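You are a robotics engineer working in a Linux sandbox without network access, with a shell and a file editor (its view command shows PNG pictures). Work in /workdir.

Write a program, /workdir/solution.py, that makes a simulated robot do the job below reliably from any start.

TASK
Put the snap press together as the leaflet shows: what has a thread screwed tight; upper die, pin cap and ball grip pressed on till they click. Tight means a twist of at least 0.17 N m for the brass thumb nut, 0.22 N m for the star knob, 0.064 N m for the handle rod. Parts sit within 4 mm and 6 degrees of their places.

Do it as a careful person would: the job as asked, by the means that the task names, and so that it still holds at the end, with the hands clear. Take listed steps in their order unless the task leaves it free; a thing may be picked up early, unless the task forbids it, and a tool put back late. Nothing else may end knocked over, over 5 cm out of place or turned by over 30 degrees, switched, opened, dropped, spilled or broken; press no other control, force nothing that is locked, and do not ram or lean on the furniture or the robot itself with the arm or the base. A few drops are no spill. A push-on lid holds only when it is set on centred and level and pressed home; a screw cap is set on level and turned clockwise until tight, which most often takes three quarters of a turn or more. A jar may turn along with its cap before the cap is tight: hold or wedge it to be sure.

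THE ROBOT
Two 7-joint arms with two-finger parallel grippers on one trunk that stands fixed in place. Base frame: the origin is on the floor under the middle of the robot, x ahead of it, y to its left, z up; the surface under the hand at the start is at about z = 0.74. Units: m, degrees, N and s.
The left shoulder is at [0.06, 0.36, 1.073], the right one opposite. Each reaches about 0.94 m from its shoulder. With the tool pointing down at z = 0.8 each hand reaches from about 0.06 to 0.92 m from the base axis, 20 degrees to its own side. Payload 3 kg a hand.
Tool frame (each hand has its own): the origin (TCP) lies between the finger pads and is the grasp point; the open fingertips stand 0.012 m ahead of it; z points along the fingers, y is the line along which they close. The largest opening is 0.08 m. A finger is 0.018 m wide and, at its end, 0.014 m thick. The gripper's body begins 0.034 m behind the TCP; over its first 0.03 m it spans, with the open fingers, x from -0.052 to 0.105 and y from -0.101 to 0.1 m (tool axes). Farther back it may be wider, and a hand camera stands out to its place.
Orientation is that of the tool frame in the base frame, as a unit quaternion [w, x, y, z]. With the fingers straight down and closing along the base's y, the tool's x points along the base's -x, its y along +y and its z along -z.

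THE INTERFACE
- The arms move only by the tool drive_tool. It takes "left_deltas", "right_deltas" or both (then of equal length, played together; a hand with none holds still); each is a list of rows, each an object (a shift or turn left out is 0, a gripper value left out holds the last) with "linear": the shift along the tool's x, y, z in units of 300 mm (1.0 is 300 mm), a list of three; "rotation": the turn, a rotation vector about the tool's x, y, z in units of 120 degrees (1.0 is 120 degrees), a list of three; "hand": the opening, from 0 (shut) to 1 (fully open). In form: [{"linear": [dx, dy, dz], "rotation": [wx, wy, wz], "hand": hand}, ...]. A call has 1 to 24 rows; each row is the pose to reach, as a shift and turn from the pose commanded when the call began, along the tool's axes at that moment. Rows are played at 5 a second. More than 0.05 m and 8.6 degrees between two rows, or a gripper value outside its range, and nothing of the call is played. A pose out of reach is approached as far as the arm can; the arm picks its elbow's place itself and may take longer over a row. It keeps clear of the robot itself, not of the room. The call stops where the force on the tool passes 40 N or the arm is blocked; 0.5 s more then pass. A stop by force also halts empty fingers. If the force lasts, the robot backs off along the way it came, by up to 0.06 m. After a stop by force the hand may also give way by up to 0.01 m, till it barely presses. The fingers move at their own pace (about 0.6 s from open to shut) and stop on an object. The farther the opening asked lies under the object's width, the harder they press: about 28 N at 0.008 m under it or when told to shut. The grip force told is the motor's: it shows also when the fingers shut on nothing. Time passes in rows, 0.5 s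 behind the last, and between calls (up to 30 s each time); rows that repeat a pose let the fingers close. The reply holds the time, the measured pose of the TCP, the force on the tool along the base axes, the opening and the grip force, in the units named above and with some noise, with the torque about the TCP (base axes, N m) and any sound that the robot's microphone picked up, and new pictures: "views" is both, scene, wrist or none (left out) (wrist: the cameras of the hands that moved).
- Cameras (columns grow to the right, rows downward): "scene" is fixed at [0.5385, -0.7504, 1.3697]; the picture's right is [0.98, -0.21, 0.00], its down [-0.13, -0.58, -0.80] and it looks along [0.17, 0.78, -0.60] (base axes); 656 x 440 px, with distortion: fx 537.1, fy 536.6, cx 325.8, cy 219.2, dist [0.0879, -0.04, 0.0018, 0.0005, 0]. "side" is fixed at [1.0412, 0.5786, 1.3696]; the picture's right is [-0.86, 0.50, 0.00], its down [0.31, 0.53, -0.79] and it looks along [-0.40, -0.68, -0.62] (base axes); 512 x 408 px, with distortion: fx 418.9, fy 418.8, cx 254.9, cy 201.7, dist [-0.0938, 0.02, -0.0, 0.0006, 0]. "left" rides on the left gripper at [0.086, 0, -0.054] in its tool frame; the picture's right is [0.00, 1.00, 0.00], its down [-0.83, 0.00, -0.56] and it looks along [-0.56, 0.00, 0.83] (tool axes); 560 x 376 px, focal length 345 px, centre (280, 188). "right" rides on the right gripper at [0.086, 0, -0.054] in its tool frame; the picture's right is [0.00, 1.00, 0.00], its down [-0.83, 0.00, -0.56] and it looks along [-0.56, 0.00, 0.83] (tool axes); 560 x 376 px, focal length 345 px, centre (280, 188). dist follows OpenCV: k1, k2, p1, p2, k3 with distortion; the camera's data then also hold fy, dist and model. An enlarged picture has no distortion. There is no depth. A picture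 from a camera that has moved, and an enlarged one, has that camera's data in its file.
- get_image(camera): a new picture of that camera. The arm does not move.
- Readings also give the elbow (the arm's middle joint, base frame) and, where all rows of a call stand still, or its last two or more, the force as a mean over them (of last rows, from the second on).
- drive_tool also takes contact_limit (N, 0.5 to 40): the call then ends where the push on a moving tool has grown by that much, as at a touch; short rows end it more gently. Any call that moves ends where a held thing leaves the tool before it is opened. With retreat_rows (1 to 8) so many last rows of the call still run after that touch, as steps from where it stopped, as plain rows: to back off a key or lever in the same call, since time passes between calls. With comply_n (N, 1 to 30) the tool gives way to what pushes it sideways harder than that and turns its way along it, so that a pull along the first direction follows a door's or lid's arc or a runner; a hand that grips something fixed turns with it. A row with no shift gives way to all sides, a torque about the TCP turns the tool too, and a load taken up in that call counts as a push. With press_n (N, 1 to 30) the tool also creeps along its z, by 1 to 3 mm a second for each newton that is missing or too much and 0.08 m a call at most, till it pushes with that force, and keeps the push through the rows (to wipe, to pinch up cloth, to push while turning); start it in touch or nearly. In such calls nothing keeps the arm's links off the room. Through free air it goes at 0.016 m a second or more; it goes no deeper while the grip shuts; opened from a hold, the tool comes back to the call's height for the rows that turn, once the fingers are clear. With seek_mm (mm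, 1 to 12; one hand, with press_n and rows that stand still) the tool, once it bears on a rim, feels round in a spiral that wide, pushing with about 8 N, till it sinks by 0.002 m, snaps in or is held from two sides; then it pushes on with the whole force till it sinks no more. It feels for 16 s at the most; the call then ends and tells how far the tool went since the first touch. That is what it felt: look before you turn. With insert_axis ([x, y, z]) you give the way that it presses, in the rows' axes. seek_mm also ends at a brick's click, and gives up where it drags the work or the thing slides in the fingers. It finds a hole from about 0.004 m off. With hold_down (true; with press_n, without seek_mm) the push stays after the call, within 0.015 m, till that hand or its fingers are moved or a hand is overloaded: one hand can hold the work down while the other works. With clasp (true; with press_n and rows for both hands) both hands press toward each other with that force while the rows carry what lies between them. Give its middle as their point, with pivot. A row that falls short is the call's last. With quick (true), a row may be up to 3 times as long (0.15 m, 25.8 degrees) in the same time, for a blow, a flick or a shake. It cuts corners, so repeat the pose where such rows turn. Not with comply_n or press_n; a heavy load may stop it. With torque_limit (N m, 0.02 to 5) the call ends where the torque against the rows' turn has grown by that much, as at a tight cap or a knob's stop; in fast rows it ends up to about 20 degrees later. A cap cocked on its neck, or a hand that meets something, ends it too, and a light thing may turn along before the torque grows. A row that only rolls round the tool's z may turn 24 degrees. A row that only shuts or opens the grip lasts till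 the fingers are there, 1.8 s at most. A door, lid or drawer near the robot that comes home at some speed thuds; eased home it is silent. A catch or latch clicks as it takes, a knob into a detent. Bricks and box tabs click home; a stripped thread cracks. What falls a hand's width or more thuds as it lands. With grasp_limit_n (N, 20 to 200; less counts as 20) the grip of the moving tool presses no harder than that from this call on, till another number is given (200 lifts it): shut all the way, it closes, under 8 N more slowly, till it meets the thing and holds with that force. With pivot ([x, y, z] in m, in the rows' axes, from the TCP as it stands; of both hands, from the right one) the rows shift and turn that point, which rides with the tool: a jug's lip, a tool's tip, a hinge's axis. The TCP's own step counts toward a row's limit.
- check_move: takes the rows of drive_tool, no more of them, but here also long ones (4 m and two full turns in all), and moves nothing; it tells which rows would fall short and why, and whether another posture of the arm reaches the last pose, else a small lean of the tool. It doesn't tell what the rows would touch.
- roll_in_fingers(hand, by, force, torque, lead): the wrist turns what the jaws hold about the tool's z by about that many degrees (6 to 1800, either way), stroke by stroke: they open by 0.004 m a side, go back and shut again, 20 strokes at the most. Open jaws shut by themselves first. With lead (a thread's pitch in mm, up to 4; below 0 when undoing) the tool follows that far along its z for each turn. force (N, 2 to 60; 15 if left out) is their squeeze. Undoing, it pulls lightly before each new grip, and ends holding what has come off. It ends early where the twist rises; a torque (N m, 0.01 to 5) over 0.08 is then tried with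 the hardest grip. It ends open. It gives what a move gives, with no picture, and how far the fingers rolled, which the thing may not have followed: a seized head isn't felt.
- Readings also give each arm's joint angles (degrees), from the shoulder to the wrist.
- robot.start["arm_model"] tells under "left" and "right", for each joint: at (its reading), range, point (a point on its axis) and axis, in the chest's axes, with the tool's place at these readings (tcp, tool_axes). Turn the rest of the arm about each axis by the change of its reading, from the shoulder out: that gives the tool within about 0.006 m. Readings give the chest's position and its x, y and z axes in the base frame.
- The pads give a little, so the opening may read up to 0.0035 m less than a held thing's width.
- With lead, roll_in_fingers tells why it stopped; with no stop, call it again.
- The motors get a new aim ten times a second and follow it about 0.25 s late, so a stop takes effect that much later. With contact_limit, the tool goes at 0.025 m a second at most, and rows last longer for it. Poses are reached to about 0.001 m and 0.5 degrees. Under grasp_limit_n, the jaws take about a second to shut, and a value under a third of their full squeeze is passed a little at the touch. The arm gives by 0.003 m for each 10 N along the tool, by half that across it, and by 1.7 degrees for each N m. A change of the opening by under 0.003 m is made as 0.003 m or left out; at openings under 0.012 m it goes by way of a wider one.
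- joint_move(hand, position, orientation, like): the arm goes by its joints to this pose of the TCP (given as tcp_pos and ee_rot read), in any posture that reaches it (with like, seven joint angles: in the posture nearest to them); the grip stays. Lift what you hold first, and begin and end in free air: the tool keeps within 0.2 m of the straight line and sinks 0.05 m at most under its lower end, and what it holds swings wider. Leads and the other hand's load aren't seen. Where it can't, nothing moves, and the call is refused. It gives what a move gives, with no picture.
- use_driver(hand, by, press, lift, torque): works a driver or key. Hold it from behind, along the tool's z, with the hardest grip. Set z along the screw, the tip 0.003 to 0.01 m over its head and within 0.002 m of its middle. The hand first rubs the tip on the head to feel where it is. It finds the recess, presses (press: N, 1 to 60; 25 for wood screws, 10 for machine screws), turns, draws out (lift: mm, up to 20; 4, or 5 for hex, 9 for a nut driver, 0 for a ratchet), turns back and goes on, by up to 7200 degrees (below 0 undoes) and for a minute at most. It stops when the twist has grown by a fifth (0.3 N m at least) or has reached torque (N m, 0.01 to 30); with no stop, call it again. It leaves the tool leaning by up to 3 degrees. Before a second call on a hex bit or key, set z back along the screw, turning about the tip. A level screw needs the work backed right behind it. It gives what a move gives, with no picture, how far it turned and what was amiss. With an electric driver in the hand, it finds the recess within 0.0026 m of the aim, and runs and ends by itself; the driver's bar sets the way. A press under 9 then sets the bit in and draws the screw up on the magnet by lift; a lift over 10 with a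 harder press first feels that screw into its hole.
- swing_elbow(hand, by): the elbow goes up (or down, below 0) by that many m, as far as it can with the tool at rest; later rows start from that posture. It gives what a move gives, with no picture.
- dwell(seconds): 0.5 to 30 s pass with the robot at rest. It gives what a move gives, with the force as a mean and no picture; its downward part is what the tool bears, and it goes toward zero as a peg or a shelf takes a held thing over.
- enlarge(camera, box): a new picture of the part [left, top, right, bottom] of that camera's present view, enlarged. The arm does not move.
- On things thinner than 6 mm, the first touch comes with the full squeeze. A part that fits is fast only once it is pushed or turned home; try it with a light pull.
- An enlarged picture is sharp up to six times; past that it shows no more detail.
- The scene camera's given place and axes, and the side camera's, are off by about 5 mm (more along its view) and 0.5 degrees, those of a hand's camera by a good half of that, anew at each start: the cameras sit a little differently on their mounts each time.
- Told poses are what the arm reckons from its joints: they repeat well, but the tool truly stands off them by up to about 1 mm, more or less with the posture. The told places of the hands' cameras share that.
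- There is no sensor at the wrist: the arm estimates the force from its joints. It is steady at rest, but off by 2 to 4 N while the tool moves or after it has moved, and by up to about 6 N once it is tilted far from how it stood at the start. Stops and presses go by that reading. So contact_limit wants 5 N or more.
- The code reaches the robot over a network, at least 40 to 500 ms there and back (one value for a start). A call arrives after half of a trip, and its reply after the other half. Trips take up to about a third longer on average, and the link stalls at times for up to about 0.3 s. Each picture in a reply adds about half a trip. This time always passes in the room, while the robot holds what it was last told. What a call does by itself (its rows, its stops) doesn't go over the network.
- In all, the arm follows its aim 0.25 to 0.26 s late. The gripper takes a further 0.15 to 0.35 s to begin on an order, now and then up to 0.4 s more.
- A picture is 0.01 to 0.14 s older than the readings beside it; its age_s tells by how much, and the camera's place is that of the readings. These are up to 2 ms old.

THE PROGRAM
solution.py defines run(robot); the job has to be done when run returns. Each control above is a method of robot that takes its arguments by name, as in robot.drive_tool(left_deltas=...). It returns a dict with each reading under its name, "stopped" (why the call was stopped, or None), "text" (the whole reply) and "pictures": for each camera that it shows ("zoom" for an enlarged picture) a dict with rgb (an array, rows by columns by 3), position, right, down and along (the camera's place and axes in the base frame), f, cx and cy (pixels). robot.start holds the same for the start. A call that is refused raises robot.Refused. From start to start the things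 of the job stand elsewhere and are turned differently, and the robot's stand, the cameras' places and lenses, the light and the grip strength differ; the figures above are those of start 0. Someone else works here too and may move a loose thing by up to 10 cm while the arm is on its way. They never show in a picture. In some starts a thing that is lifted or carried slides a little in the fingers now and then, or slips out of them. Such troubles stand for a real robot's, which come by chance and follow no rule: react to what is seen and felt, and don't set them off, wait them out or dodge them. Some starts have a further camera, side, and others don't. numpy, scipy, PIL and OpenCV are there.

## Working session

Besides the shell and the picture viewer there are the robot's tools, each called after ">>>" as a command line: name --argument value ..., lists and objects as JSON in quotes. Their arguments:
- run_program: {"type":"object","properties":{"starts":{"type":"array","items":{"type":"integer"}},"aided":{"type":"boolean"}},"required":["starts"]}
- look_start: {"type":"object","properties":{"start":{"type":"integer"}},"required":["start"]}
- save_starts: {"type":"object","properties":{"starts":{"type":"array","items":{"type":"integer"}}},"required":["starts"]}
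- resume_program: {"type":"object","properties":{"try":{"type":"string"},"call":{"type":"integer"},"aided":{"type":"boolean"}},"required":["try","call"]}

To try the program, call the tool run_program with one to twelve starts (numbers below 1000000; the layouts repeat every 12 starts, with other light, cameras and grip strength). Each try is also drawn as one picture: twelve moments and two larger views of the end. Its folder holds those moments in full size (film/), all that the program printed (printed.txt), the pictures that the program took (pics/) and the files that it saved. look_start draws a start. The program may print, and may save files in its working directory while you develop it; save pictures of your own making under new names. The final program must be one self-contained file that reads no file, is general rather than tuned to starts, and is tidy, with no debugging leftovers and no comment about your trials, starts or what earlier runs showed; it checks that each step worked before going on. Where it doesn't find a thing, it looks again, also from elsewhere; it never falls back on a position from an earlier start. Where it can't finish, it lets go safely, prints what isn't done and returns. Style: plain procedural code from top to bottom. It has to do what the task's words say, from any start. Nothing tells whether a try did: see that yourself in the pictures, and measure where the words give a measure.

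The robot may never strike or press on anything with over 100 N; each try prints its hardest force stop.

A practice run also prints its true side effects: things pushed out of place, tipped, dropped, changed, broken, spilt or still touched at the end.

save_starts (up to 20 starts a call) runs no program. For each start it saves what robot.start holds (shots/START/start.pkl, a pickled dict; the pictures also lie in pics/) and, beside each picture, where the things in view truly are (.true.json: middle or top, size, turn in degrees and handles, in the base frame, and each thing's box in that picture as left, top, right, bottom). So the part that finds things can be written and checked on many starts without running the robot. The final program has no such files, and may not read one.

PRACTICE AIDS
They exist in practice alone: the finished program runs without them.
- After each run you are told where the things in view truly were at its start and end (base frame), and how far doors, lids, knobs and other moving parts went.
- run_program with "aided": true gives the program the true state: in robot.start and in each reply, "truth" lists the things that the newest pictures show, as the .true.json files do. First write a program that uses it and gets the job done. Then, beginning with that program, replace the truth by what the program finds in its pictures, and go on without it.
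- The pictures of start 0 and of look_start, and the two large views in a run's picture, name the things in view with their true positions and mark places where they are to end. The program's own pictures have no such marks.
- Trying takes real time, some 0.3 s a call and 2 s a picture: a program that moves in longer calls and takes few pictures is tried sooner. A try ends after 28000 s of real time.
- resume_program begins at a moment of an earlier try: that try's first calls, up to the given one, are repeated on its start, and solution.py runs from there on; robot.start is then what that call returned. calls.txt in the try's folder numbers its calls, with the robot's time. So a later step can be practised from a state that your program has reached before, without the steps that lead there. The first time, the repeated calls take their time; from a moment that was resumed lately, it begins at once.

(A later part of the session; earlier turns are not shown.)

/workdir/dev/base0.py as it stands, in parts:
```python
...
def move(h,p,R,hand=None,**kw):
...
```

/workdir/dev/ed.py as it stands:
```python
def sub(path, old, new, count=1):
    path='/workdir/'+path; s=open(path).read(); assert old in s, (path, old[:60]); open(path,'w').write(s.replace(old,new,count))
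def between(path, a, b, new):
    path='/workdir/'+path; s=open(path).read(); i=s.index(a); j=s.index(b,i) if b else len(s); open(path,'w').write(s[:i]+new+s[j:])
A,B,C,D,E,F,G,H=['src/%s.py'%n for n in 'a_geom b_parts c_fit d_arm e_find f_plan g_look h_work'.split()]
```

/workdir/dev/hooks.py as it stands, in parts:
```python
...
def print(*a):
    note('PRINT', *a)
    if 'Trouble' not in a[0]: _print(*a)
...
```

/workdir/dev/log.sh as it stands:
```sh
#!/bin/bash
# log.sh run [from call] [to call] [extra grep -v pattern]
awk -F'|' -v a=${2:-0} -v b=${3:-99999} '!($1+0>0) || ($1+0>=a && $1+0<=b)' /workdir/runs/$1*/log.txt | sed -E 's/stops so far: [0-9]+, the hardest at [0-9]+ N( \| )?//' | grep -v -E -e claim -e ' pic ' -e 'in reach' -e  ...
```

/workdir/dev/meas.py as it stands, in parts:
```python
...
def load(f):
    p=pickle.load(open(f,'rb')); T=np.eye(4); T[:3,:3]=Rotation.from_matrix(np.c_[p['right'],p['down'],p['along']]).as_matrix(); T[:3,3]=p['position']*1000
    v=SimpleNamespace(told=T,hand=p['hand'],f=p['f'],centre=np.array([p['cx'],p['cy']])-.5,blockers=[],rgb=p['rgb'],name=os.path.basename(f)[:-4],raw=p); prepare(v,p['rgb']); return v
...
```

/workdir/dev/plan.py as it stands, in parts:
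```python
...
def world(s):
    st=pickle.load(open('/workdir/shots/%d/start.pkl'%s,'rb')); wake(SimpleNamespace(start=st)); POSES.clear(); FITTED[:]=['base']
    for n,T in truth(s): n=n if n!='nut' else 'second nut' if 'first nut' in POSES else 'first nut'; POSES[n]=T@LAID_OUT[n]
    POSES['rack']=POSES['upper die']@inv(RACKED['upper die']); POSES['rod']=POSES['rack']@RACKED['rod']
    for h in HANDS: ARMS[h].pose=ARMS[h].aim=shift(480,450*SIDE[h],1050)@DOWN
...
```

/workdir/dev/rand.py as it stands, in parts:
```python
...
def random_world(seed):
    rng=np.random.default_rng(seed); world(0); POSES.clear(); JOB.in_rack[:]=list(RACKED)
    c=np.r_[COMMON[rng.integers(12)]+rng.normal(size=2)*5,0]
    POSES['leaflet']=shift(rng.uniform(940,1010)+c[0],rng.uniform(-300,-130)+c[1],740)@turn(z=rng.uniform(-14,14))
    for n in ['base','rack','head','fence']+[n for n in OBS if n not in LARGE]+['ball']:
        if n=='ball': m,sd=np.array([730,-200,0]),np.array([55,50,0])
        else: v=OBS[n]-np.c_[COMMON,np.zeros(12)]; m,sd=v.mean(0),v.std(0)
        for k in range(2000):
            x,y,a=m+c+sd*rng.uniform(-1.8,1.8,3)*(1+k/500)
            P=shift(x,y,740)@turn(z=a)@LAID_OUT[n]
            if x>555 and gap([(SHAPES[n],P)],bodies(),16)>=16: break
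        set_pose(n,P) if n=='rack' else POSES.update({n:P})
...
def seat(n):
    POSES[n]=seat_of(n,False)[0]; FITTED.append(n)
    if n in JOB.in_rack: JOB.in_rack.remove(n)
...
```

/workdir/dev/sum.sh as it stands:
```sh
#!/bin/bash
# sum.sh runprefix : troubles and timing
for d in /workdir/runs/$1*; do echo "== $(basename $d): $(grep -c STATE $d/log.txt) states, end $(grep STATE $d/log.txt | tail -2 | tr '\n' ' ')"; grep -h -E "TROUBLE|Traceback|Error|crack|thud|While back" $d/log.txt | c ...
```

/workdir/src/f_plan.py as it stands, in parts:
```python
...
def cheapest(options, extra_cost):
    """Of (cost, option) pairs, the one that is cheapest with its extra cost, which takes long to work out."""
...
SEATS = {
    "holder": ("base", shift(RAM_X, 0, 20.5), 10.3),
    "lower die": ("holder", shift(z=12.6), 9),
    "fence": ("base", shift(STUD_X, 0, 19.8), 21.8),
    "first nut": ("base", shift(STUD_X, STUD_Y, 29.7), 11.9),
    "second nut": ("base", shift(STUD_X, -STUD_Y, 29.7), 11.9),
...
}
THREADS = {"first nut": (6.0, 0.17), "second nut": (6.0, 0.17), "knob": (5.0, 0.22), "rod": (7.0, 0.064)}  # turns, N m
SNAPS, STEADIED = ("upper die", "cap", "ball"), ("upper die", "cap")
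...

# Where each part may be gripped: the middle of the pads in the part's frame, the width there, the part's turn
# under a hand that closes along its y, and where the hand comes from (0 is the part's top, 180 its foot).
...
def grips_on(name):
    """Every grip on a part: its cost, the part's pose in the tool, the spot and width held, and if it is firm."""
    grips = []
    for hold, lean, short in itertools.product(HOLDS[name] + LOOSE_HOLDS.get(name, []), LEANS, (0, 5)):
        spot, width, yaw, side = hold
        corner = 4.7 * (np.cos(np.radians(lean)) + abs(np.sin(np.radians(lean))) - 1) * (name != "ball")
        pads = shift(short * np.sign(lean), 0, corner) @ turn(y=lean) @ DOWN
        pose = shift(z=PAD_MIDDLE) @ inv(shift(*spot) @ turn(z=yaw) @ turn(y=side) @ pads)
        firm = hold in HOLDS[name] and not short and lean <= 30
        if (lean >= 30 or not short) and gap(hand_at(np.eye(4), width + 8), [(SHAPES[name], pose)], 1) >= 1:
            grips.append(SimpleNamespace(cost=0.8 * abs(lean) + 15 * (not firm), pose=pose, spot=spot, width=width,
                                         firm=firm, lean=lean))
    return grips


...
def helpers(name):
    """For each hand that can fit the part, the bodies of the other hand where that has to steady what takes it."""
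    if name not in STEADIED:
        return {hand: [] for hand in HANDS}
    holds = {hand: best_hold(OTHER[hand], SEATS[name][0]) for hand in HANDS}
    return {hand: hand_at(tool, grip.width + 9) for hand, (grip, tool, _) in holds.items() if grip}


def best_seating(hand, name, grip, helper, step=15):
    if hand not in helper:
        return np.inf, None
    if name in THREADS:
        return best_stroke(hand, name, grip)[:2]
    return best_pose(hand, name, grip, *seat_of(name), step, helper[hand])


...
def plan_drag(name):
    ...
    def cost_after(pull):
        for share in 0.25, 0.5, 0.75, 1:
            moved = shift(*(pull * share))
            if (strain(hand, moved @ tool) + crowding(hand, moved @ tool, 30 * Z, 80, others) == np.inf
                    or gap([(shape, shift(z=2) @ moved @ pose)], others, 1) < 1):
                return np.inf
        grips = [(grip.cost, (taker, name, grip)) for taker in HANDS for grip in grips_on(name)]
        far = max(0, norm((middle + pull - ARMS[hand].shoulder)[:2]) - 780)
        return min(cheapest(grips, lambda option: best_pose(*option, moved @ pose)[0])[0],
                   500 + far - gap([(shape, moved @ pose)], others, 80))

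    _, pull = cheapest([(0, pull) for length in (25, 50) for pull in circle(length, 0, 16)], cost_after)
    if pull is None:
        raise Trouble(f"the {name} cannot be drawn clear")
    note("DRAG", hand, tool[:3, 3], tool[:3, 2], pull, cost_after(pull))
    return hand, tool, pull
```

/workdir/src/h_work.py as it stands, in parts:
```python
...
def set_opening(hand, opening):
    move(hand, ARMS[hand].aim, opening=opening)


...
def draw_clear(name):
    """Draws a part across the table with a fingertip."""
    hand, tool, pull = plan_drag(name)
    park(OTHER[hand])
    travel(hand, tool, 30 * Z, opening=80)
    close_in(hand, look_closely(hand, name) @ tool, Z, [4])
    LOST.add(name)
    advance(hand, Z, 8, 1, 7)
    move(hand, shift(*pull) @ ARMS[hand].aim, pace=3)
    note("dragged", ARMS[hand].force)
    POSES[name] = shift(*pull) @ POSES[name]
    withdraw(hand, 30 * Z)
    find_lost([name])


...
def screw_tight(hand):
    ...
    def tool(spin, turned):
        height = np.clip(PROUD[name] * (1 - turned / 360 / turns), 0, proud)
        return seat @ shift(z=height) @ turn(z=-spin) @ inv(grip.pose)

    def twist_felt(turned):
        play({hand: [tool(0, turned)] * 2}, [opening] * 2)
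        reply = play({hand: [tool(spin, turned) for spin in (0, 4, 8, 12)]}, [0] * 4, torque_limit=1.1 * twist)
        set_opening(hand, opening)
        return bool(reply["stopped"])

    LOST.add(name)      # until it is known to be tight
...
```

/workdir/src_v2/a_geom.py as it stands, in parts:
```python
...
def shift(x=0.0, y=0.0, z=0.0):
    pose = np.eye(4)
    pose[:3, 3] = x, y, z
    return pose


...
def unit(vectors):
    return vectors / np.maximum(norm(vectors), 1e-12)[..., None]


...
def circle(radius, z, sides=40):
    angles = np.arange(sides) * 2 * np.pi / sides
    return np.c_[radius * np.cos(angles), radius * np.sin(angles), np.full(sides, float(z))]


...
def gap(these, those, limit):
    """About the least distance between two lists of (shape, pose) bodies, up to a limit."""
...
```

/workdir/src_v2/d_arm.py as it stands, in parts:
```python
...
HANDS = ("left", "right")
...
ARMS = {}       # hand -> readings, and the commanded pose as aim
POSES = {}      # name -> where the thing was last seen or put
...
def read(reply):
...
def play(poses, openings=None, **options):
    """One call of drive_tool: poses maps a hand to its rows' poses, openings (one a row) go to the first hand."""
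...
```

>>> run_program --starts '[128,129,130,131]'

```text
start 128: the program ran to its end; ended at 2054 s after 1058 calls; force stops 0; side effects: none; picture: runs/034_start128/film.png
truly, at the start (base frame, m): press base middle [0.778, -0.018, 0.818], turned -93.0 degrees; die holder middle [0.637, -0.04, 0.75], turned -79.0 degrees; cupped lower die middle [0.855, -0.186, 0.767], turned -112.0 degrees; cloth fence middle [0.568, -0.261, 0.745], turned -103.0 degrees; square spacer middle [0.905, 0.129, 0.757], turned -63.0 degrees; press head middle [0.738, 0.156, 0.787], turned -100.0 degrees; clamp collar middle [0.908, 0.244, 0.744], turned -81.0 degrees; return spring middle [0.851, 0.271, 0.752], turned -76.0 degrees; press ram middle [0.668, 0.257, 0.78], turned -89.0 degrees; lever block middle [0.571, 0.218, 0.758], turned -92.0 degrees; pivot pin middle [0.822, -0.27, 0.772], turned -112.0 degrees; brass thumb nut middle [0.575, -0.094, 0.747], turned -75.0 degrees; brass thumb nut middle [0.647, -0.169, 0.747], turned -52.0 degrees; star knob middle [0.796, 0.354, 0.75], turned -124.0 degrees; brass upper die middle [0.838, -0.228, 0.769], turned -112.0 degrees; pin cap middle [0.701, -0.262, 0.747], turned -121.0 degrees
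truly, at the end (base frame, m): press base middle [0.778, -0.018, 0.818], turned -93.0 degrees; die holder middle [0.733, -0.016, 0.771], turned -102.0 degrees; cupped lower die middle [0.733, -0.016, 0.783], turned -104.0 degrees; cloth fence middle [0.765, -0.018, 0.765], turned -93.0 degrees; square spacer middle [0.828, -0.021, 0.822], turned -3.0 degrees; press head middle [0.78, -0.017, 0.887], turned -94.0 degrees; clamp collar middle [0.828, -0.021, 0.879], turned 144.0 degrees; return spring middle [0.733, -0.014, 0.887], turned -75.0 degrees; press ram middle [0.733, -0.014, 0.869], turned 39.0 degrees; lever block middle [0.751, -0.015, 0.928], turned -94.0 degrees; pivot pin middle [0.772, -0.016, 0.921], turned -4.0 degrees; brass thumb nut middle [0.762, -0.069, 0.777], turned -67.0 degrees; brass thumb nut middle [0.767, 0.035, 0.777], turned 17.0 degrees; star knob middle [0.828, -0.02, 0.893], turned 30.0 degrees; brass upper die middle [0.733, -0.014, 0.826], turned -47.0 degrees; pin cap middle [0.77, -0.042, 0.921], turned 176.0 degrees
The snap press is put together.

start 129: the program ran to its end; ended at 2456 s after 1184 calls; force stops 0; side effects: none; picture: runs/034_start129/film.png
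truly, at the start (base frame, m): press base middle [0.806, 0.129, 0.818], turned -89.0 degrees; die holder middle [0.791, -0.085, 0.75], turned -70.0 degrees; cupped lower die middle [0.86, -0.102, 0.767], turned -92.0 degrees; cloth fence middle [0.593, -0.167, 0.745], turned -105.0 degrees; square spacer middle [0.854, 0.245, 0.757], turned -87.0 degrees; press head middle [0.625, 0.177, 0.787], turned -80.0 degrees; clamp collar middle [0.932, 0.232, 0.744], turned -111.0 degrees; return spring middle [0.842, 0.302, 0.752], turned -120.0 degrees; press ram middle [0.661, 0.323, 0.78], turned -122.0 degrees; lever block middle [0.634, 0.249, 0.758], turned -63.0 degrees; pivot pin middle [0.857, -0.192, 0.772], turned -92.0 degrees; brass thumb nut middle [0.68, -0.033, 0.747], turned -72.0 degrees; brass thumb nut middle [0.711, -0.175, 0.747], turned -85.0 degrees; star knob middle [0.694, 0.443, 0.75], turned -73.0 degrees; brass upper die middle [0.859, -0.147, 0.769], turned -92.0 degrees; pin cap middle [0.766, -0.197, 0.747], turned -110.0 degrees
truly, at the end (base frame, m): press base middle [0.807, 0.13, 0.818], turned -88.0 degrees; die holder middle [0.762, 0.128, 0.771], turned -7.0 degrees; cupped lower die middle [0.762, 0.129, 0.783], turned -74.0 degrees; cloth fence middle [0.794, 0.129, 0.765], turned -88.0 degrees; square spacer middle [0.857, 0.131, 0.822], turned 1.0 degrees; press head middle [0.809, 0.131, 0.887], turned -90.0 degrees; clamp collar middle [0.857, 0.131, 0.878], turned -71.0 degrees; return spring middle [0.762, 0.131, 0.887], turned -90.0 degrees; press ram middle [0.762, 0.132, 0.869], turned 167.0 degrees; lever block middle [0.779, 0.132, 0.928], turned -91.0 degrees; pivot pin middle [0.801, 0.132, 0.921], turned 179.0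 degrees; brass thumb nut middle [0.792, 0.181, 0.777], turned -5.0 degrees; brass thumb nut middle [0.795, 0.077, 0.777], turned -21.0 degrees; star knob middle [0.857, 0.131, 0.893], turned 156.0 degrees; brass upper die middle [0.762, 0.132, 0.826], turned -8.0 degrees; pin cap middle [0.8, 0.106, 0.921], turned 179.0 degrees
The snap press is put together.

start 130: the program ran to its end; ended at 1577 s after 872 calls; force stops 0; side effects: none; picture: runs/034_start130/film.png
truly, at the start (base frame, m): press base middle [0.761, -0.024, 0.818], turned -87.0 degrees; die holder middle [0.715, -0.179, 0.75], turned -73.0 degrees; cupped lower die middle [0.837, -0.222, 0.767], turned -106.0 degrees; cloth fence middle [0.562, -0.094, 0.745], turned -86.0 degrees; square spacer middle [0.898, 0.108, 0.757], turned -53.0 degrees; press head middle [0.688, 0.139, 0.787], turned -94.0 degrees; clamp collar middle [0.839, 0.105, 0.744], turned -101.0 degrees; return spring middle [0.806, 0.271, 0.752], turned -104.0 degrees; press ram middle [0.684, 0.21, 0.78], turned -128.0 degrees; lever block middle [0.625, 0.284, 0.758], turned -86.0 degrees; pivot pin middle [0.812, -0.308, 0.772], turned -106.0 degrees; brass thumb nut middle [0.63, -0.165, 0.747], turned -73.0 degrees; brass thumb nut middle [0.59, -0.223, 0.747], turned -119.0 degrees; star knob middle [0.863, 0.197, 0.75], turned -94.0 degrees; brass upper die middle [0.825, -0.265, 0.769], turned -106.0 degrees; pin cap middle [0.652, -0.28, 0.747], turned -64.0 degrees
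truly, at the end (base frame, m): press base middle [0.76, -0.024, 0.818], turned -88.0 degrees; die holder middle [0.716, -0.026, 0.771], turned -76.0 degrees; cupped lower die middle [0.716, -0.025, 0.783], turned -102.0 degrees; cloth fence middle [0.748, -0.025, 0.765], turned -88.0 degrees; square spacer middle [0.811, -0.022, 0.822], turned -178.0 degrees; press head middle [0.763, -0.023, 0.887], turned -88.0 degrees; clamp collar middle [0.81, -0.022, 0.879], turned -175.0 degrees; return spring middle [0.716, -0.025, 0.887], turned -72.0 degrees; press ram middle [0.716, -0.024, 0.869], turned 79.0 degrees; lever block middle [0.733, -0.024, 0.928], turned -89.0 degrees; pivot pin middle [0.755, -0.023, 0.921], turned 1.0 degrees; brass thumb nut middle [0.749, -0.076, 0.777], turned -62.0 degrees; brass thumb nut middle [0.745, 0.028, 0.777], turned -46.0 degrees; star knob middle [0.81, -0.022, 0.893], turned 27.0 degrees; brass upper die middle [0.716, -0.024, 0.826], turned -28.0 degrees; pin cap middle [0.755, -0.049, 0.921], turned -179.0 degrees
The snap press is put together.

start 131: the program ran to its end; ended at 1605 s after 794 calls; force stops 0; side effects: none; picture: runs/034_start131/film.png
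truly, at the start (base frame, m): press base middle [0.748, 0.006, 0.818], turned -74.0 degrees; die holder middle [0.74, -0.143, 0.75], turned -105.0 degrees; cupped lower die middle [0.819, -0.169, 0.767], turned -84.0 degrees; cloth fence middle [0.561, -0.184, 0.745], turned -89.0 degrees; square spacer middle [0.925, 0.145, 0.757], turned -110.0 degrees; press head middle [0.666, 0.174, 0.787], turned -91.0 degrees; clamp collar middle [0.878, 0.268, 0.744], turned -68.0 degrees; return spring middle [0.837, 0.192, 0.752], turned -89.0 degrees; press ram middle [0.695, 0.328, 0.78], turned -105.0 degrees; lever block middle [0.638, 0.27, 0.758], turned -75.0 degrees; pivot pin middle [0.828, -0.258, 0.772], turned -84.0 degrees; brass thumb nut middle [0.604, -0.054, 0.747], turned -103.0 degrees; brass thumb nut middle [0.646, -0.137, 0.747], turned -107.0 degrees; star knob middle [0.776, 0.182, 0.75], turned -98.0 degrees; brass upper die middle [0.823, -0.214, 0.769], turned -84.0 degrees; pin cap middle [0.766, -0.326, 0.747], turned -100.0 degrees
truly, at the end (base frame, m): press base middle [0.747, 0.006, 0.818], turned -74.0 degrees; die holder middle [0.704, -0.006, 0.771], turned -94.0 degrees; cupped lower die middle [0.704, -0.006, 0.783], turned -64.0 degrees; cloth fence middle [0.736, 0.002, 0.765], turned -74.0 degrees; square spacer middle [0.796, 0.019, 0.822], turned 15.0 degrees; press head middle [0.75, 0.007, 0.887], turned -75.0 degrees; clamp collar middle [0.796, 0.019, 0.879], turned -38.0 degrees; return spring middle [0.704, -0.005, 0.887], turned -75.0 degrees; press ram middle [0.704, -0.005, 0.869], turned 83.0 degrees; lever block middle [0.72, 0.0, 0.928], turned -75.0 degrees; pivot pin middle [0.741, 0.005, 0.921], turned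 15.0 degrees; brass thumb nut middle [0.749, -0.048, 0.777], turned -89.0 degrees; brass thumb nut middle [0.721, 0.052, 0.777], turned -15.0 degrees; star knob middle [0.796, 0.019, 0.893], turned 80.0 degrees; brass upper die middle [0.704, -0.005, 0.826], turned -135.0 degrees; pin cap middle [0.747, -0.019, 0.921], turned -165.0 degrees
The snap press is put together.
```

```bash
cd /workdir; rm -r src_v2; cp -r src src_v2; dev/sum.sh 034; grep -c . /tmp/rand.txt; grep -v '\[\]$' /tmp/rand.txt | cut -c1-220; python3 - <<'E'
import collections
d=collections.defaultdict(list)
for l in open('/tmp/tip.txt'):
    p=[x.strip() for x in l.split('|')]
    if len(p)==4: d[(p[0].split(' ',1)[1],p[1])].append(p[2]=='NONE' and p[3].split('gap')[1].split()[0])
    else: print(l)
for k,v in d.items():
    if any(v): print(k,len(v),[x for x in v if x])
E
```

```text
== 034_start128: 18 states, end 1054|2045 STATE ball 1058|2054 STATE end 
327|700 TROUBLE the collar does not show in its place
352|746 TROUBLE the knob slipped out of the fingers
544|1157 TROUBLE the spring is not where it was
817|1615 TROUBLE the pin slipped out of the fingers
== 034_start129: 18 states, end 1180|2445 STATE ball 1184|2456 STATE end 
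352|776 TROUBLE there is no way to carry the collar
429|919 TROUBLE the collar does not show in its place
543|1176 TROUBLE row 1 steps farther than a row can; nothing moved
875|1805 TROUBLE the pin cannot be passed on as it is held
888|1826 TROUBLE the pin slipped out of the fingers
1085|2235 TROUBLE row 1 steps farther than a row can; nothing moved
== 034_start130: 18 states, end 869|1569 STATE ball 872|1576 STATE end 
299|593 TROUBLE the collar does not show in the hand
315|611 TROUBLE the collar does not show in its place
== 034_start131: 18 states, end 790|1595 STATE ball 794|1605 STATE end 
278|608 TROUBLE the collar does not show in its place
70
0 [752.   1.] ['aside:spring', 'drag:collar[-35.  35.]']
1 [802.   8.] ['aside:knob', 'drag:collar[-35.  35.]', 'drag:collar[-50.   0.]', 'aside:spring', 'FAIL there is no way to carry the collar [960. 257.]', 'drag:knob[ -0. -50.]', 'aside:ram', 'drag:knob[ -0. -25.]', 'aside
4 [770.  -8.] ['aside:collar', 'drag:spacer[-46.  19.]']
6 [795. -13.] ['aside:spring', 'drag:spacer[-46.  19.]', 'aside:knob', 'drag:collar[-50.   0.]', 'drag:collar[-46.  19.]', 'drag:collar[-35.  35.]', 'FAIL there is no way to carry the collar [956. 203.]', 'aside:spring',
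9 [802.  42.] ['aside:knob', 'aside:spring', 'drag:collar[-46.  19.]', 'drag:collar[-50.   0.]', 'FAIL there is no way to carry the collar [948. 274.]', 'aside:ram', 'drag:knob[ -0. -50.]', 'aside:lever', 'drag:knob[ 23.
10 [778.  90.] ['aside:collar', 'aside:spring', 'drag:spacer[-46.  19.]']
12 [776. -35.] ['aside:spring', 'aside:collar', 'drag:spacer[-46.  19.]']
14 [762.  19.] ['aside:collar', 'drag:spacer[-35.  35.]']
18 [750. -12.] ['aside:collar', 'drag:spacer[-35.  35.]']
19 [784.   0.] ['aside:knob', 'aside:spring', 'drag:collar[-46. -19.]', 'drag:collar[-50.   0.]', 'aside:ram', 'FAIL there is no way to carry the collar [945. 186.]', 'aside:ram', 'drag:knob[ 35. -35.]', 'drag:knob[-25. 
20 [719.  27.] ['aside:head', 'first nut t107', 'aside:spring', 'aside:collar', 'drag:spacer[-35.  35.]']
21 [770.  53.] ['drag:knob[-50.   0.]']
23 [712. -29.] ['drag:spacer[-46.  19.]']
27 [699. -25.] ['aside:collar', 'drag:spacer[-46.  19.]']
28 [788.  33.] ['aside:collar', 'drag:spacer[-46.  19.]']
32 [785.  -7.] ['FAIL the spacer is out of reach [929.  63.]', 'aside:spring', 'aside:knob', 'aside:ram', 'drag:collar[-46.  19.]', 'FAIL there is no way to carry the collar [915. 253.]', 'aside:spring', 'drag:knob[ -0. 
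34 [758.  43.] ['drag:spacer[ 0. 50.]']
35 [747.  49.] ['aside:spring', 'aside:collar', 'drag:spacer[-46.  19.]']
36 [752.  23.] ['aside:collar', 'aside:spring', 'drag:spacer[-19.  46.]']
41 [760.   4.] ['aside:spring', 'drag:spacer[-50.   0.]', 'aside:ram', 'drag:collar[-46.  19.]']
42 [762.  36.] ['aside:collar']
46 [779. 119.] ['aside:collar', 'aside:spring', 'drag:spacer[-46.  19.]']
53 [788.  86.] ['aside:knob']
60 [792.  38.] ['aside:collar', 'drag:spacer[-50.   0.]', 'aside:ram', 'aside:spring', 'aside:lever', 'drag:knob[ 23. -10.]', 'FAIL there is no way to carry the knob [775. 330.]', 'knob t57']
61 [813.  50.] ['aside:spring', 'drag:collar[-19.  46.]', 'aside:ram', 'drag:collar[-46. -19.]', 'FAIL there is no way to carry the collar [871. 187.]', 'aside:ram', 'drag:knob[ 0. 50.]', 'drag:knob[-50.   0.]', 'drag:kn
62 [766.  44.] ['aside:spring', 'aside:knob', 'drag:spacer[-19.  46.]']
63 [773. -12.] ['aside:collar', 'FAIL the spacer is out of reach [961. 105.]']
64 [800. 100.] ['aside:spring', 'drag:spacer[ 0. 50.]', 'drag:spacer[-46.  19.]']
65 [730. -44.] ['aside:collar', 'drag:spacer[-46.  19.]']
68 [747.  20.] ['aside:head', 'aside:spring', 'drag:knob[-46.  19.]']
('holder', '63.6') 8 ['0']
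('holder', '90') 8 ['0', '25', '3']
('lower die', '90') 8 ['0', '6', '0', '0', '0', '0']
('fence', '0') 8 ['0']
('first nut', '46.7') 8 ['6']
('first nut', '90') 8 ['16', '8']
('first nut', '180') 8 ['0']
('second nut', '46.7') 8 ['3', '0']
('second nut', '90') 8 ['62', '0', '0', '8', '41']
('spacer', '90') 8 ['0', '13', '7', '16', '18', '0', '0', '44']
('head', '90') 8 ['6', '13', '13', '6', '2']
('head', '-90') 8 ['12', '6', '6']
('collar', '0') 8 ['0', '0', '0']
('collar', '90') 8 ['17', '6', '26', '0', '30', '72', '0', '0']
('knob', '0') 8 ['22', '0', '0']
('knob', '55') 8 ['41', '0', '10']
('knob', '90') 8 ['56', '90']
('knob', '180') 8 ['9', '7']
('spring', '90') 8 ['11', '16', '88', '28', '0', '41']
('upper die', '90') 8 ['14', '6', '0', '13', '11']
('lever', '90') 8 ['99', '24', '99', '99', '81', '85', '99', '3']
('lever', '-90') 8 ['97', '8', '99', '2', '99', '25', '0', '18']
('pin', '84.8') 8 ['9', '0']
('cap', '0') 8 ['8']
('cap', '90') 8 ['70', '64', '6', '5', '45', '0', '0']
('rod', '90') 8 ['8']
('ball', '60') 8 ['18', '10']
('ball', '120') 8 ['6']
('ball', '180') 8 ['0']
```

```bash
cd /workdir; dev/log.sh 034_start129 536 548 | head -20; echo; dev/log.sh 034_start129 850 890 'close_in'; echo;  dev/log.sh 034_start128 755 820 'close_in|press|SEAT'; echo; dev/log.sh 034_start128 330 375 'close_in|press|SEAT'; echo; dev/log.sh 034_start129 270 400 'close_in|press|SEAT|examine'
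```

```text
541|1175   > drive_tool {'torque_limit': 0.24200000000000002} stopped in row 4 (left hand): the torque grew by the amount asked
543|1176 TROUBLE row 1 steps farther than a row can; nothing moved

851|1758 press base 0.76 [0.6  1.7  1.01] [-0.11 -0.16 -0.16]
851|1758 press head 0.72 [-0.14 -0.05  0.22] [-0.    0.   -0.04]
851|1758 grip 0.80 [ 0.57 -0.06 -0.47  0.01  0.48 -0.13]
854|1764 slide [ 0.1   0.28 21.46] [-0.4  0.5  0.6]
855|1766 slide [-0.   -0.42  2.86] [ 1.2  0.9 -1.5]
856|1768 slide [-0.1  -0.32  0.16] [-1.9  1.1  3.8]
860|1772 press base 0.72 [ 0.17 -0.01 -0.33] [-0.08 -0.21  0.04]
860|1772 press head 0.61 [-0.16 -0.02  0.27] [0.   0.   0.08]
860|1772 SEATED lever (0.76 0.76 0.76 0.33 0.27 0.27 0.27 0.25 0.39) [ 0.52 -0.2  -0.03 -0.07 -0.68 -0.04]
860|1772 STATE lever
860|1772 PLAN pin 283.10 ([ 859.36 -194.09] (right 50 8 False) (left -40 16 True))
871|1796 take pin 0.69 [ 856.57 -192.79  744.04   -0.     -0.     -2.14] [-2.8   1.3   0.04  0.   -0.   -0.  ]
874|1802 gripped 6.50 8 [ 0.  -0.1  2.7]
875|1805 TROUBLE the pin cannot be passed on as it is held
878|1811 PLAN pin 217.43 ((right None 7.50 False) (left -50 16 True))
878|1811 meet at [640.   0. 820.] [ 0.18  0.71 -0.68] [ 0.18 -0.71 -0.68]
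888|1826   > drive_tool {} stopped in row 5 (right hand): the held thing left the tool
888|1826 TROUBLE the pin slipped out of the fingers

755|1507 PRESS 12.00 [-0.52 -0.18  1.27] [-0.6 -1.1 -8. ] [-0.6 -0.9 11.9] ()
756|1508 PRESS 13.50 [-0.42  0.02  1.37] [-1.8 -2.3 -9.7] [-1.8 -0.6 14.5] ()
757|1509   > drive_tool {} heard: snap
757|1509 PRESS 15.00 [-0.72 -0.28  3.17] [ -0.9   0.2 -10.6] [-1.   0.5 14.6] ()
758|1510 eased [-0.12  0.32  1.87] [-6.  -1.   2.9]
766|1522 STATE upper die
766|1522 PLAN lever 6.56 ([569.19 218.15] (right 0 16 True))
776|1539 take lever 0.75 [571.36 218.07 739.74   0.     0.    -1.76] [ 2.17 -0.08 -0.26 -0.    0.    0.06]
779|1545 gripped 15.80 16 [-2.2  2.1  2.7]
780|1546 seating lever [-0.  0. -1.] [-1.    0.06  0.  ]
785|1558 grip 0.77 [ 0.04 -0.57 -0.31  0.1   1.85  0.08]
788|1564 slide [-0.35  0.18 21.75] [-1.4  1.4  0.1]
789|1566 slide [-0.15 -0.02  3.15] [-1.   0.8  0. ]
790|1568 slide [0.15 0.18 0.35] [-2.3  1.   6.3]
794|1572 STATE lever
794|1572 PLAN pin 291.95 ([ 820.61 -271.48] (right 50 8 False) (left -50 16 True))
803|1592 take pin 0.71 [ 823.48 -269.85  743.5    -0.      0.    -21.43] [ 2.87  1.63 -0.5  -0.    0.    0.  ]
806|1597 gripped 7.00 8 [-0.6  0.8  6.6]
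807|1600 meet at [640. 200. 820.] [-0.18  0.71 -0.68] [-0.18 -0.71 -0.68]
817|1615   > drive_tool {} stopped in row 6 (right hand): the held thing left the tool
817|1615 TROUBLE the pin slipped out of the fingers

339|718 examine collar ((0.73 145 [ 0. -0.  1.]) (0.72 145 [ 0. -0.  1.]) (0.44 64 [ 0. -0.  1.]) (0.44 63 [ 0. -0.  1.]) (0.72 144 [-0.02  0.02  1.  ])) [830.51 -18.79 872.61]
339|718 STATE collar
339|718 PLAN knob 190.71 ([795.34 353.96] (left 0 32.50 True) [590. 100.] (right -14 32.50 True))
346|736 take knob 0.70 [796.25 352.85 739.64  -0.    -0.    26.35] [ 0.91 -1.11 -0.36 -0.   -0.   -1.06]
349|742 gripped 32.30 32.50 [-0.7 -0.2  1.5]
352|746   > drive_tool {} stopped in row 6 (left hand): the held thing left the tool
352|746 TROUBLE the knob slipped out of the fingers
372|776 examine knob ((0.78 295 [-0. -0.  1.]) (0.78 295 [-0. -0.  1.]) (0.78 295 [-0. -0.  1.]) (0.77 291 [-0. -0.  1.]) (0.80 304 [-0.01 -0.    1.  ])) [770.81 322.87 739.58]
372|776 PLAN knob 190.74 ([770.81 322.87] (left 0 32.50 True) [590. 100.] (right -14 32.50 True))

272|621 take collar 0.62 [931.75 232.57 739.94   0.     0.     0.  ] [-0.94 -0.18 -0.06  0.    0.    0.  ]
274|626   > drive_tool {'contact_limit': 7} stopped in row 8 (left hand): touch
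275|630 dragged [ 0.6 -0.3  3.6]
294|662 DRAG left [909.11 287.22 761.  ] [ 0.55  0.15 -0.82] [ 0. 50.  0.] 81.49
299|676 take collar 0.63 [931.09 242.61 739.9    0.     0.     0.  ] [-0.01 -0.3  -0.1   0.    0.    0.  ]
301|681   > drive_tool {'contact_limit': 7} stopped in row 7 (left hand): touch
302|685 dragged [ 2.  -0.4  2.2]
323|719 DRAG left [909.77 289.4  761.  ] [ 0.55  0.15 -0.82] [ 0. 50.  0.] 78.32
328|734 take collar 0.66 [ 931.32  245.11  739.87    0.      0.   -180.  ] [-0.44 -0.01 -0.13  0.    0.    0.  ]
330|738   > drive_tool {'contact_limit': 7} stopped in row 7 (left hand): touch
331|743 dragged [2.1 1.3 2.2]
352|776 TROUBLE there is no way to carry the collar
356|784 DRAG left [905.06 293.2  761.  ] [ 0.54  0.2  -0.82] [-50.   0.   0.] 43.44
361|795 take collar 0.64 [ 930.82  250.05  739.85    0.     -0.   -180.  ] [ 0.07 -0.15 -0.15  0.   -0.    0.  ]
363|801   > drive_tool {'contact_limit': 7} stopped in row 9 (left hand): touch
364|805 dragged [2.3 1.2 2.2]
380|833 PLAN collar 146.22 ([889.76 249.02] (left -30 33 True) [610. 100.] (left -14 33 True))
387|844 take collar 0.68 [890.87 247.91 739.94   0.     0.     0.  ] [ 1.11 -1.11 -0.06  0.    0.    0.  ]
390|851 gripped 31.60 33 [ 0.8 -0.3  4.7]
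399|870   > drive_tool {'contact_limit': 6} stopped in row 13 (left hand): touch
```

```bash
cd /workdir; for p in "first nut" "second nut" knob rod; do echo "$p: $(grep -h "tight $p" runs/03[34]*/log.txt | awk '{printf "%s/%.2f ", $(NF-1), ($NF+$(NF-1))/360}')"; grep -h "SEATED $p" runs/03[34]*/log.txt | sed 's/.*\[//' | awk '{printf "%s ", $3}'; echo; done; grep -h "torque_limit" runs/03[34]*/log.txt | sed -E "s/.*limit': (.....).*stopped in row (.).*/\1 \2/" | sort | uniq -c | head -20; grep -h "SEATED ball" runs/03[34]*/log.txt | cut -c1-120; dev/log.sh 034_start130 800 850 'close_in|press' | head -30
```

```text
first nut: 40/6.22 30/6.25 40/6.22 30/6.17 100/6.39 120/6.67 100/6.39 100/6.39 
0.26 0.95 -0.57 0.11 0.66 0.01 -0.2 0.34 
second nut: 120/6.67 120/6.67 80/6.44 90/6.50 120/6.67 80/6.44 120/6.67 120/6.67 
-0.19 -0.18 0.22 0.4 0.11 -0.13 -0.15 -0.08 
knob: 60/6.17 60/6.17 60/6.17 40/6.11 30/6.08 40/5.22 60/6.33 60/6.17 
-0.32 -0.53 -0.3 -0.3 -0.31 -0.39 -0.42 -0.3 
rod: 220/7.94 220/7.94 100/7.50 220/7.94 220/7.94 220/7.94 220/7.94 220/7.94 
1.17 -0.16 -0.22 0.67 -0.89 -0.61 -0.47 0.51 
      3 0.070 2
     15 0.070 3
      8 0.070 4
      4 0.187 2
     34 0.187 3
     11 0.187 4
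      1 0.242 2
     19 0.242 3
     10 0.242 4
      1 631|1173   > drive_tool {'torque_limit': 0.24200000000000002} stops so far: 1, the hardest at 40 N
      1 635|1180   > drive_tool {'torque_limit': 0.24200000000000002} stops so far: 1, the hardest at 40 N
      1 639|1186   > drive_tool {'torque_limit': 0.24200000000000002} stops so far: 1, the hardest at 40 N
      1 643|1193   > drive_tool {'torque_limit': 0.24200000000000002} stops so far: 1, the hardest at 40 N
      1 647|1199   > drive_tool {'torque_limit': 0.24200000000000002} stops so far: 1, the hardest at 40 N
      1 651|1205   > drive_tool {'torque_limit': 0.24200000000000002} stops so far: 1, the hardest at 40 N
      1 655|1211   > drive_tool {'torque_limit': 0.24200000000000002} stops so far: 1, the hardest at 40 N
      1 659|1218   > drive_tool {'torque_limit': 0.24200000000000002} stops so far: 1, the hardest at 40 N
947|1835 SEATED ball (0.86 0.86 0.86 0.15 0.07) [ 0.1   0.31  0.31  0.   -0.01  0.  ]
853|1724 SEATED ball (0.92 0.92 0.91 0.15 0.08) [ 0.13  0.26 -0.32 -0.03 -0.04 -0.  ]
1007|1737 SEATED ball (0.87 0.87 0.87 0.11 0.09) [-0.36  0.3   0.88  0.01 -0.01  0.  ]
1129|1943 SEATED ball (0.87 0.87 0.87 0.14 0.08) [-0.15  0.45  0.57  0.01 -0.04  0.  ]
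1054|2045 SEATED ball (0.92 0.92 0.91 0.16 0.10) [ 0.    0.46  0.41  0.01  0.06 -0.  ]
1180|2445 SEATED ball (0.85 0.85 0.85 0.13 0.12) [-0.14  0.22 -0.04  0.03 -0.01  0.  ]
869|1569 SEATED ball (0.91 0.91 0.91 0.13 0.13) [-0.16  0.34  0.15 -0.   -0.05 -0.  ]
790|1595 SEATED ball (0.87 0.87 0.87 0.14 0.12) [-0.15  0.33 -0.19  0.02 -0.02  0.  ]
802|1414 grip 0.60 [ 0.6   0.05 -1.21  0.05 -0.07 -0.02]
805|1419 slide [-0.01 -0.13  0.41] [0.5 1.5 0. ]
806|1421 slide [-0.11 -0.03  0.21] [-0.5  1.4  4.6]
821|1504   > drive_tool {'torque_limit': 0.0704} stopped in row 3 (right hand): the torque grew by the amount asked
824|1508   > drive_tool {'torque_limit': 0.0704} stopped in row 3 (right hand): the torque grew by the amount asked
827|1512   > drive_tool {'torque_limit': 0.0704} stopped in row 4 (right hand): the torque grew by the amount asked
828|1513 tight rod 220 2640
831|1515 SEATED rod (0.72 0.71 0.67 0.43 0.40) [-0.23  0.1  -0.47 -0.09  0.26  0.  ]
831|1515 STATE rod
831|1515 PLAN ball 8.25 ([ 703.33 -239.66] (right 0 32 True))
834|1523 travel again [-0.54  0.71 -1.1 ]
837|1525 take ball 0.90 [ 704.05 -238.38  740.44    0.      0.      0.  ] [0.72 1.28 0.44 0.   0.   0.  ]
840|1530 gripped 30.30 32 [0.9 2.1 1.7]
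841|1532 seating ball [-0. -0. -1.] [-0.3  -0.95  0.  ]
847|1546 grip 0.81 [ 0.05 -0.1   0.11  0.    0.2  -0.  ]
850|1551 slide [-0.1   0.16  9.53] [0.8 1.7 1.8]
```

```bash
cd /workdir; cat > /tmp/e.py <<'E'
exec(open('/workdir/dev/ed.py').read())
sub(H,'''        play({hand: [tool(0, turned)] * 2}, [opening] * 2)
        reply = play({hand: [tool(spin, turned) for spin in (0, 4, 8, 12)]}, [0] * 4, torque_limit=1.1 * twist)
        set_opening(hand, opening)
''','''        reply = play({hand: [tool(spin, turned) for spin in (0, 4, 8, 12)]}, [0] * 4, torque_limit=1.1 * twist)
        set_opening(hand, opening)
        move(hand, tool(0, turned))
''')
sub(F,'"knob": (5.0, 0.22)','"knob": (6.0, 0.22)')
between(F,'# Where each part may be gripped','LEANS =','''

def from_sides(offset, z, width):
    return [((offset, 0, z), width, 0, 90), ((-offset, 0, z), width, 0, -90)]


# Where each part may be gripped: the middle of the pads in the part's frame, the width there, the part's turn
# under a hand that closes along its y, and where the hand comes from (0 is the part's top, 180 its foot).
HOLDS = {
    "holder": [((0, 0, 22.7), 30, 0, 0)],
    "lower die": [((0, 0, 20.2), 17, 0, 0)],
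    "fence": [((0, y, 10.7), 21.8, 90, 0) for y in (-34, 34)],
    "first nut": [((0, 0, 12.7), 24.7, 0, 0)],
    "second nut": [((0, 0, 12.7), 24.7, 0, 0)],
    "spacer": [((0, 0, 35), 28, 0, 0)],
    "head": [((-6, 0, 80), 35.9, yaw, 0) for yaw in (0, 180)],
    "collar": [((0, 0, 10.5), 33, 0, 0)],
    "knob": [((0, 0, 21.5), 32.5, 0, 0)],
    "spring": [((0, 0, 22), 22.8, 0, 0)],
    "ram": [((0, 0, 79.5), 25, 0, 0)],
    "upper die": [((-3, 0, 21), 13, 0, -90)],
    "lever": [((-8, 0, 15), 16, yaw, 0) for yaw in (0, 180)],
    "pin": [((0, 0, 56.5), 16, 0, 0), *from_sides(2.3, 56, 16)],
    "cap": [((0, 0, 13.5), 16, 0, 0), *from_sides(2.5, 12, 16)],
    "rod": [((0, 0, 55), 14, 0, 0)],
    "ball": [((0, 0, 13.3), 32, 0, 0)],
}
# These only serve to bring a part nearer or to turn it over.
LOOSE_HOLDS = {
    "holder": [((0, 0, 0.5), 19, 0, 180), *from_sides(1, 12, 30)],
    "lower die": [((0, 0, -1.2), 8, 0, 180), *from_sides(3, -1.2, 8), *from_sides(2.3, 19, 17)],
    "fence": [((0, y, 10.7), 21.8, 90, 0) for y in (-55, 0, 55)],
    "first nut": [((0, 0, 3), 24.7, 0, 180), *from_sides(2, 6, 24.7)],
    "second nut": [((0, 0, 3), 24.7, 0, 180), *from_sides(2, 6, 24.7)],
    "spacer": [((0, 0, 31), 39, yaw, 0) for yaw in (30, 45, 60)] + from_sides(0, 10, 28) + from_sides(0, 26, 28),
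    "head": [((-7.5, 0, 60), 30.7, yaw, side) for yaw in (90, -90) for side in (0, 90, -90)],
    "collar": [((0, 0, -2.6), 33, 0, 180), *from_sides(0, 4, 33)],
    "knob": [((0, 0, -1), 18, 0, 180), *from_sides(0, 11, 32.5)],
    "spring": [((0, 0, 2), 22.8, 0, 180), *from_sides(1, 6, 22.8), *from_sides(1, 18, 22.8)],
    "ram": [((0, 0, 24), 16, 0, 180), *from_sides(1, 35, 16)],
    "upper die": [((0, 0, 21.5), 13, 0, 0), ((0, 0, -0.7), 7, 0, 180), *from_sides(3.8, 19, 13)],
    "lever": [((0, 0, 15), 67.8, yaw, 0) for yaw in (90, -90)]
    + [((0, 2.5 * y, 12), 67.8, yaw, yaw * y) for yaw in (90, -90) for y in (1, -1)],
    "pin": [((0, 0, 20), 8, 0, 180), *from_sides(4, 28, 8), *from_sides(0, 33, 8)],
    "cap": [((0, 0, -4.7), 16, 0, 180)],
    "rod": from_sides(3, 28, 14),
    "ball": [((0, 0, 13.3), 32, 0, side) for side in (90, -90, 180)],
}
''')
sub(F,'''        if (lean >= 30 or not short) and gap(''','''        if (lean >= 30 and not side or not short) and gap(''')
sub(F,'''        return min(cheapest(grips''','''        return min(cheapest(grips''')
sub(F,'''    _, pull = cheapest([(0, pull) for length in (25, 50) for pull in circle(length, 0, 16)], cost_after)''',
'''    pulls = np.vstack([circle(length, 0, 24) for length in (25, 50)])
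    _, pull = cheapest([(300 * abs(unit(pull) @ tool[:3, 1]) ** 2, pull) for pull in pulls], cost_after)    # sideways it slips''')
sub(H,'move(hand, shift(*pull) @ ARMS[hand].aim, pace=3)','move(hand, shift(*(pull - 0.7 * Z)) @ ARMS[hand].aim, pace=3)')
sub('dev/rand.py',"if x>555 and","if x>555 and np.hypot(x-60,abs(y)-360)<895 and")
E
python3 /tmp/e.py; export OMP_NUM_THREADS=1;  (timeout 560 python3 dev/rand.py 0 70 > /tmp/rand.txt 2>&1 &); timeout 560 python3 dev/rand.py tip 0 8 > /tmp/tip.txt 2>&1; cat > dev/tipsum.py <<'E'
import collections
d=collections.defaultdict(list); T=collections.defaultdict(list)
for l in open('/tmp/tip.txt'):
    p=[x.strip() for x in l.split('|')]
    if len(p)==4: k=(p[0].split(' ',1)[1],p[1]); d[k].append(p[2]=='NONE' and p[3].split('gap')[1].split()[0]); T[k].append(int(p[3].split('t')[-1]))
    else: print(l)
for k,v in d.items():
    if any(v) or max(T[k])>30: print(*k,len(v),'fail gaps',*[x for x in v if x],'t',max(T[k]),end=' | ')
E
python3 dev/tipsum.py;  grep -c . /tmp/rand.txt; grep -v '\[\]$' /tmp/rand.txt | cut -c1-220
```

```text
lower die 90 3 fail gaps 0 6 0 t 2 | first nut 46.7 3 fail gaps 6 t 3 | first nut 90 3 fail gaps 16 8 t 21 | second nut 46.7 3 fail gaps 15 t 2 | second nut 90 3 fail gaps 0 t 20 | collar 0 2 fail gaps 0 52 t 19 | collar 90 2 fail gaps 0 t 18 | knob 0 2 fail gaps 31 t 18 | knob 55 2 fail gaps 60 t 17 | knob 90 2 fail gaps 39 t 21 | knob 180 2 fail gaps 0 64 t 18 | spring 90 2 fail gaps 0 t 3 | rod 90 2 fail gaps 8 t 1 | 6
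0 [752.   1.] ['aside:spring', 'drag:collar[-35. -35.]']
1 [802.   8.] ['aside:knob', 'aside:spring', 'drag:collar[-43. -25.]', 'drag:collar[-35.  35.]', 'FAIL there is no way to carry the collar [939. 241.]', 'collar t135', 'drag:knob[ 35. -35.]', 'drag:knob[ 18. -18.]', 'dra
4 [770.  -8.] ['aside:collar', 'drag:spacer[-25.  43.]']
```

```bash
cd /workdir; pkill -f rand.py; cat > /tmp/t.py <<'E'
__name__='y'
exec(open('/workdir/dev/rand.py').read())
for x in (690,710,750,770,780,790,800,815):
    world(0); POSES.clear(); POSES['base']=shift(x,0,740); out=''
    for n in SEATS:
        hp=helpers(n)
        c,o=cheapest([(g.cost,(h,g)) for h in HANDS for g in grips_on(n) if g.firm],lambda o:best_seating(o[0],n,o[1],hp)[0])
        if c>45: out+='%s %.0f %s; '%(n[:6],c,o and o[0][0]+str(o[1].lean))
        seat(n)
    print(x,out,flush=True)
E
OMP_NUM_THREADS=1 python3 /tmp/t.py; grep -il "base" runs/00*/printed.txt | head; cat dev/base0.py | head -30; python3 -c "
import json,glob
for t in json.load(open(glob.glob('/workdir/shots/0/pics/*scene.true.json')[0])): print(t); break"
```

```text
690 upper  70 l-7; 
710 knob 52 l-7; upper  70 r-7; 
750 knob 105 r-14; upper  70 r-7; 
770 spacer 47 r-21; collar 65 r-14; knob 150 r-14; upper  70 r-7; 
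780 spacer 54 r-21; collar inf None; knob inf None; upper  70 r-7; 
790 spacer 54 r-30; collar inf None; knob inf None; upper  70 r-7; 
800 spacer 57 r-30; collar inf None; knob inf None; upper  84 l0; 
815 spacer 62 r-40; collar inf None; knob inf None; upper  85 r-7; 
runs/003_start0/printed.txt
import pickle
import numpy as np, cv2
from scipy.spatial.transform import Rotation as Rot
np.set_printoptions(precision=4, suppress=True, linewidth=160)
S={}
DOWN=np.diag([-1.,1,-1])
def q2R(q): return Rot.from_quat([q[1],q[2],q[3],q[0]]).as_matrix()
def Rz(d): return Rot.from_euler('z',d,degrees=True).as_matrix()
def Ry(d): return Rot.from_euler('y',d,degrees=True).as_matrix()
def Rx(d): return Rot.from_euler('x',d,degrees=True).as_matrix()
def pose(h): return np.array(S['r'][h+'_tcp_pos']), q2R(S['r'][h+'_ee_rot'])
def move(h,p,R,hand=None,**kw):
    for it in range(10):
        p0,R0=pose(h)
        d=R0.T@(np.array(p)-p0); w=Rot.from_matrix(R0.T@R).as_rotvec(degrees=True)
        n=int(max(1,np.ceil(np.linalg.norm(d)/0.04),np.ceil(np.linalg.norm(w)/8)))
        rows=[dict(linear=list(d*i/n/0.3),rotation=list(w*i/n/120)) for i in range(1,min(n,24)+1)]
        if hand is not None:
            for r in rows: r['hand']=hand
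        S['r']=S['robot'].drive_tool(**{h+'_deltas':rows},**kw)
        if n<=24 or S['r']['stopped']: break
    return S['r']
def save(name,pic):
    cv2.imwrite(name+'.png',pic['rgb'][:,:,::-1]); pickle.dump(pic,open(name+'.pkl','wb'))
CAMP=np.array([0.086,0,-0.054]); CAMA=np.array([-0.5622,0,0.827])
def proj(pic,P):
    d=np.atleast_2d(P)-pic['position']; z=d@pic['along']
    return np.c_[pic['cx']+pic['f']*(d@pic['right'])/z, pic['cy']+pic['f']*(d@pic['down'])/z]
def campic(h):
    p,R=pose(h)
time_s
```

```bash
cd /workdir; cut -c1-200 runs/003_start0/printed.txt | head -30; sed -n '/def run/,$p' runs/003_start0/solution.py | head -40; ls runs | tr '\n' ' '
```

```text
[{'name': 'press base', 'centre': [0.747, -0.028, 0.818], 'size': [0.166, 0.166, 0.156], 'yaw': -84.0, 'tilt': 0, 'foot_top_z': [0.74, 0.896]}, {'name': 'die holder', 'centre': [0.715, -0.159, 0.75], 
time_s: 2.8
left_tcp_pos: [0.5888, 0.2735, 1.0054]
left_ee_rot: [0.0, 0.0, 1.0, 0.0]
left_force: [0.6, 1.0, -0.1]
left_wrist_torque: [0.05, 0.2, 0.02]
left_gripper_width: 0.08
left_grasp_force: 0.1
left_joint angles: [5.7, 2.3, 3.6, 126.0, -0.2, 51.7, 9.4]
left_elbow: [0.154, 0.3449, 1.385]
right_tcp_pos: [0.8, -0.1206, 1.0802]
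right_ee_rot: [0.129, 0.087, 0.988, -0.012]
right_force: [-1.2, -1.7, 0.1]
right_wrist_torque: [0.3, -0.23, 0.17]
right_gripper_width: 0.08
right_grasp_force: 0.1
right_joint angles: [16.3, 36.3, 4.6, 68.4, -11.4, 62.9, 33.8]
right_elbow: [0.3011, -0.282, 1.2791]
right joints allow a turn about the tool's z of: [90.0, -250.0]
chest position: [-0.0002, 0.0001, 1.0728]
chest axes: [[1.0, 0.0, 0.0001], [0.0, 1.0, 0.0], [-0.0001, 0.0, 1.0]]
dict_keys(['stopped', 'text', 'time_s', 'left_tcp_pos', 'left_ee_rot', 'left_force', 'left_wrist_torque', 'left_gripper_width', 'left_grasp_force', 'left_joint angles', 'left_elbow', 'right_tcp_pos', 
[{'name': 'press base', 'centre': [0.747, -0.028, 0.818], 'size': [0.166, 0.166, 0.156], 'yaw': -84.0, 'tilt': 0, 'foot_top_z': [0.74, 0.896]}, {'name': 'die holder', 'centre': [0.715, -0.159, 0.75], 
2.00 times; it has an f, cx and cy of its own
dict_keys(['stopped', 'text', '2.00 times; it has an f, cx and cy of its own', 'truth', 'pictures'])
{'position': array([ 0.7032, -0.1048,  1.1102]), 'right': array([ 0.1739,  0.9847, -0.0021]), 'down': array([ 0.6457, -0.1124,  0.7552]), 'along': array([ 0.7435, -0.1327, -0.6554]), 'f': 690.5, 'cx':
def run(robot):
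    S['robot']=robot; S['r']=robot.start
    print(robot.start.get('truth'))
    r=move('right',[0.80,-0.12,1.08],Rz(-10)@Ry(-15)@DOWN,views='wrist')
    print(r['text']); print(r.keys()); print(r.get('truth'))
    save('leaf_full',r['pictures']['right'])
    r=robot.enlarge(camera='right',box=[140,20,420,208])
    print(r['text']); print(r.keys()); p=r['pictures']['zoom']; print({k:(v if k!='rgb' else v.shape) for k,v in p.items()})
    save('leaf_z',p)
002_start1 003_start0 004_start0 005_start0 006_start0 007_start0 008_start0 009_start0 010_start0 011_start0 012_start0 012_start13 012_start26 012_start39 012_start54 012_start69 013_start0 014_start0 015_start0 015_start13 016_start0 017_start0 018_start0 019_start0 020_start0 021_start102 021_start103 021_start96 021_start97 022_start97 023_start97 024_start97 025_start97 026_start97 027_start110 027_start111 027_start112 027_start113 028_start97 029_start97 030_start120 030_start122 030_start123 030_start124 031_start123 032_start123 033_start121 033_start125 033_start126 033_start127 034_start128 034_start129 034_start130 034_start131 
```

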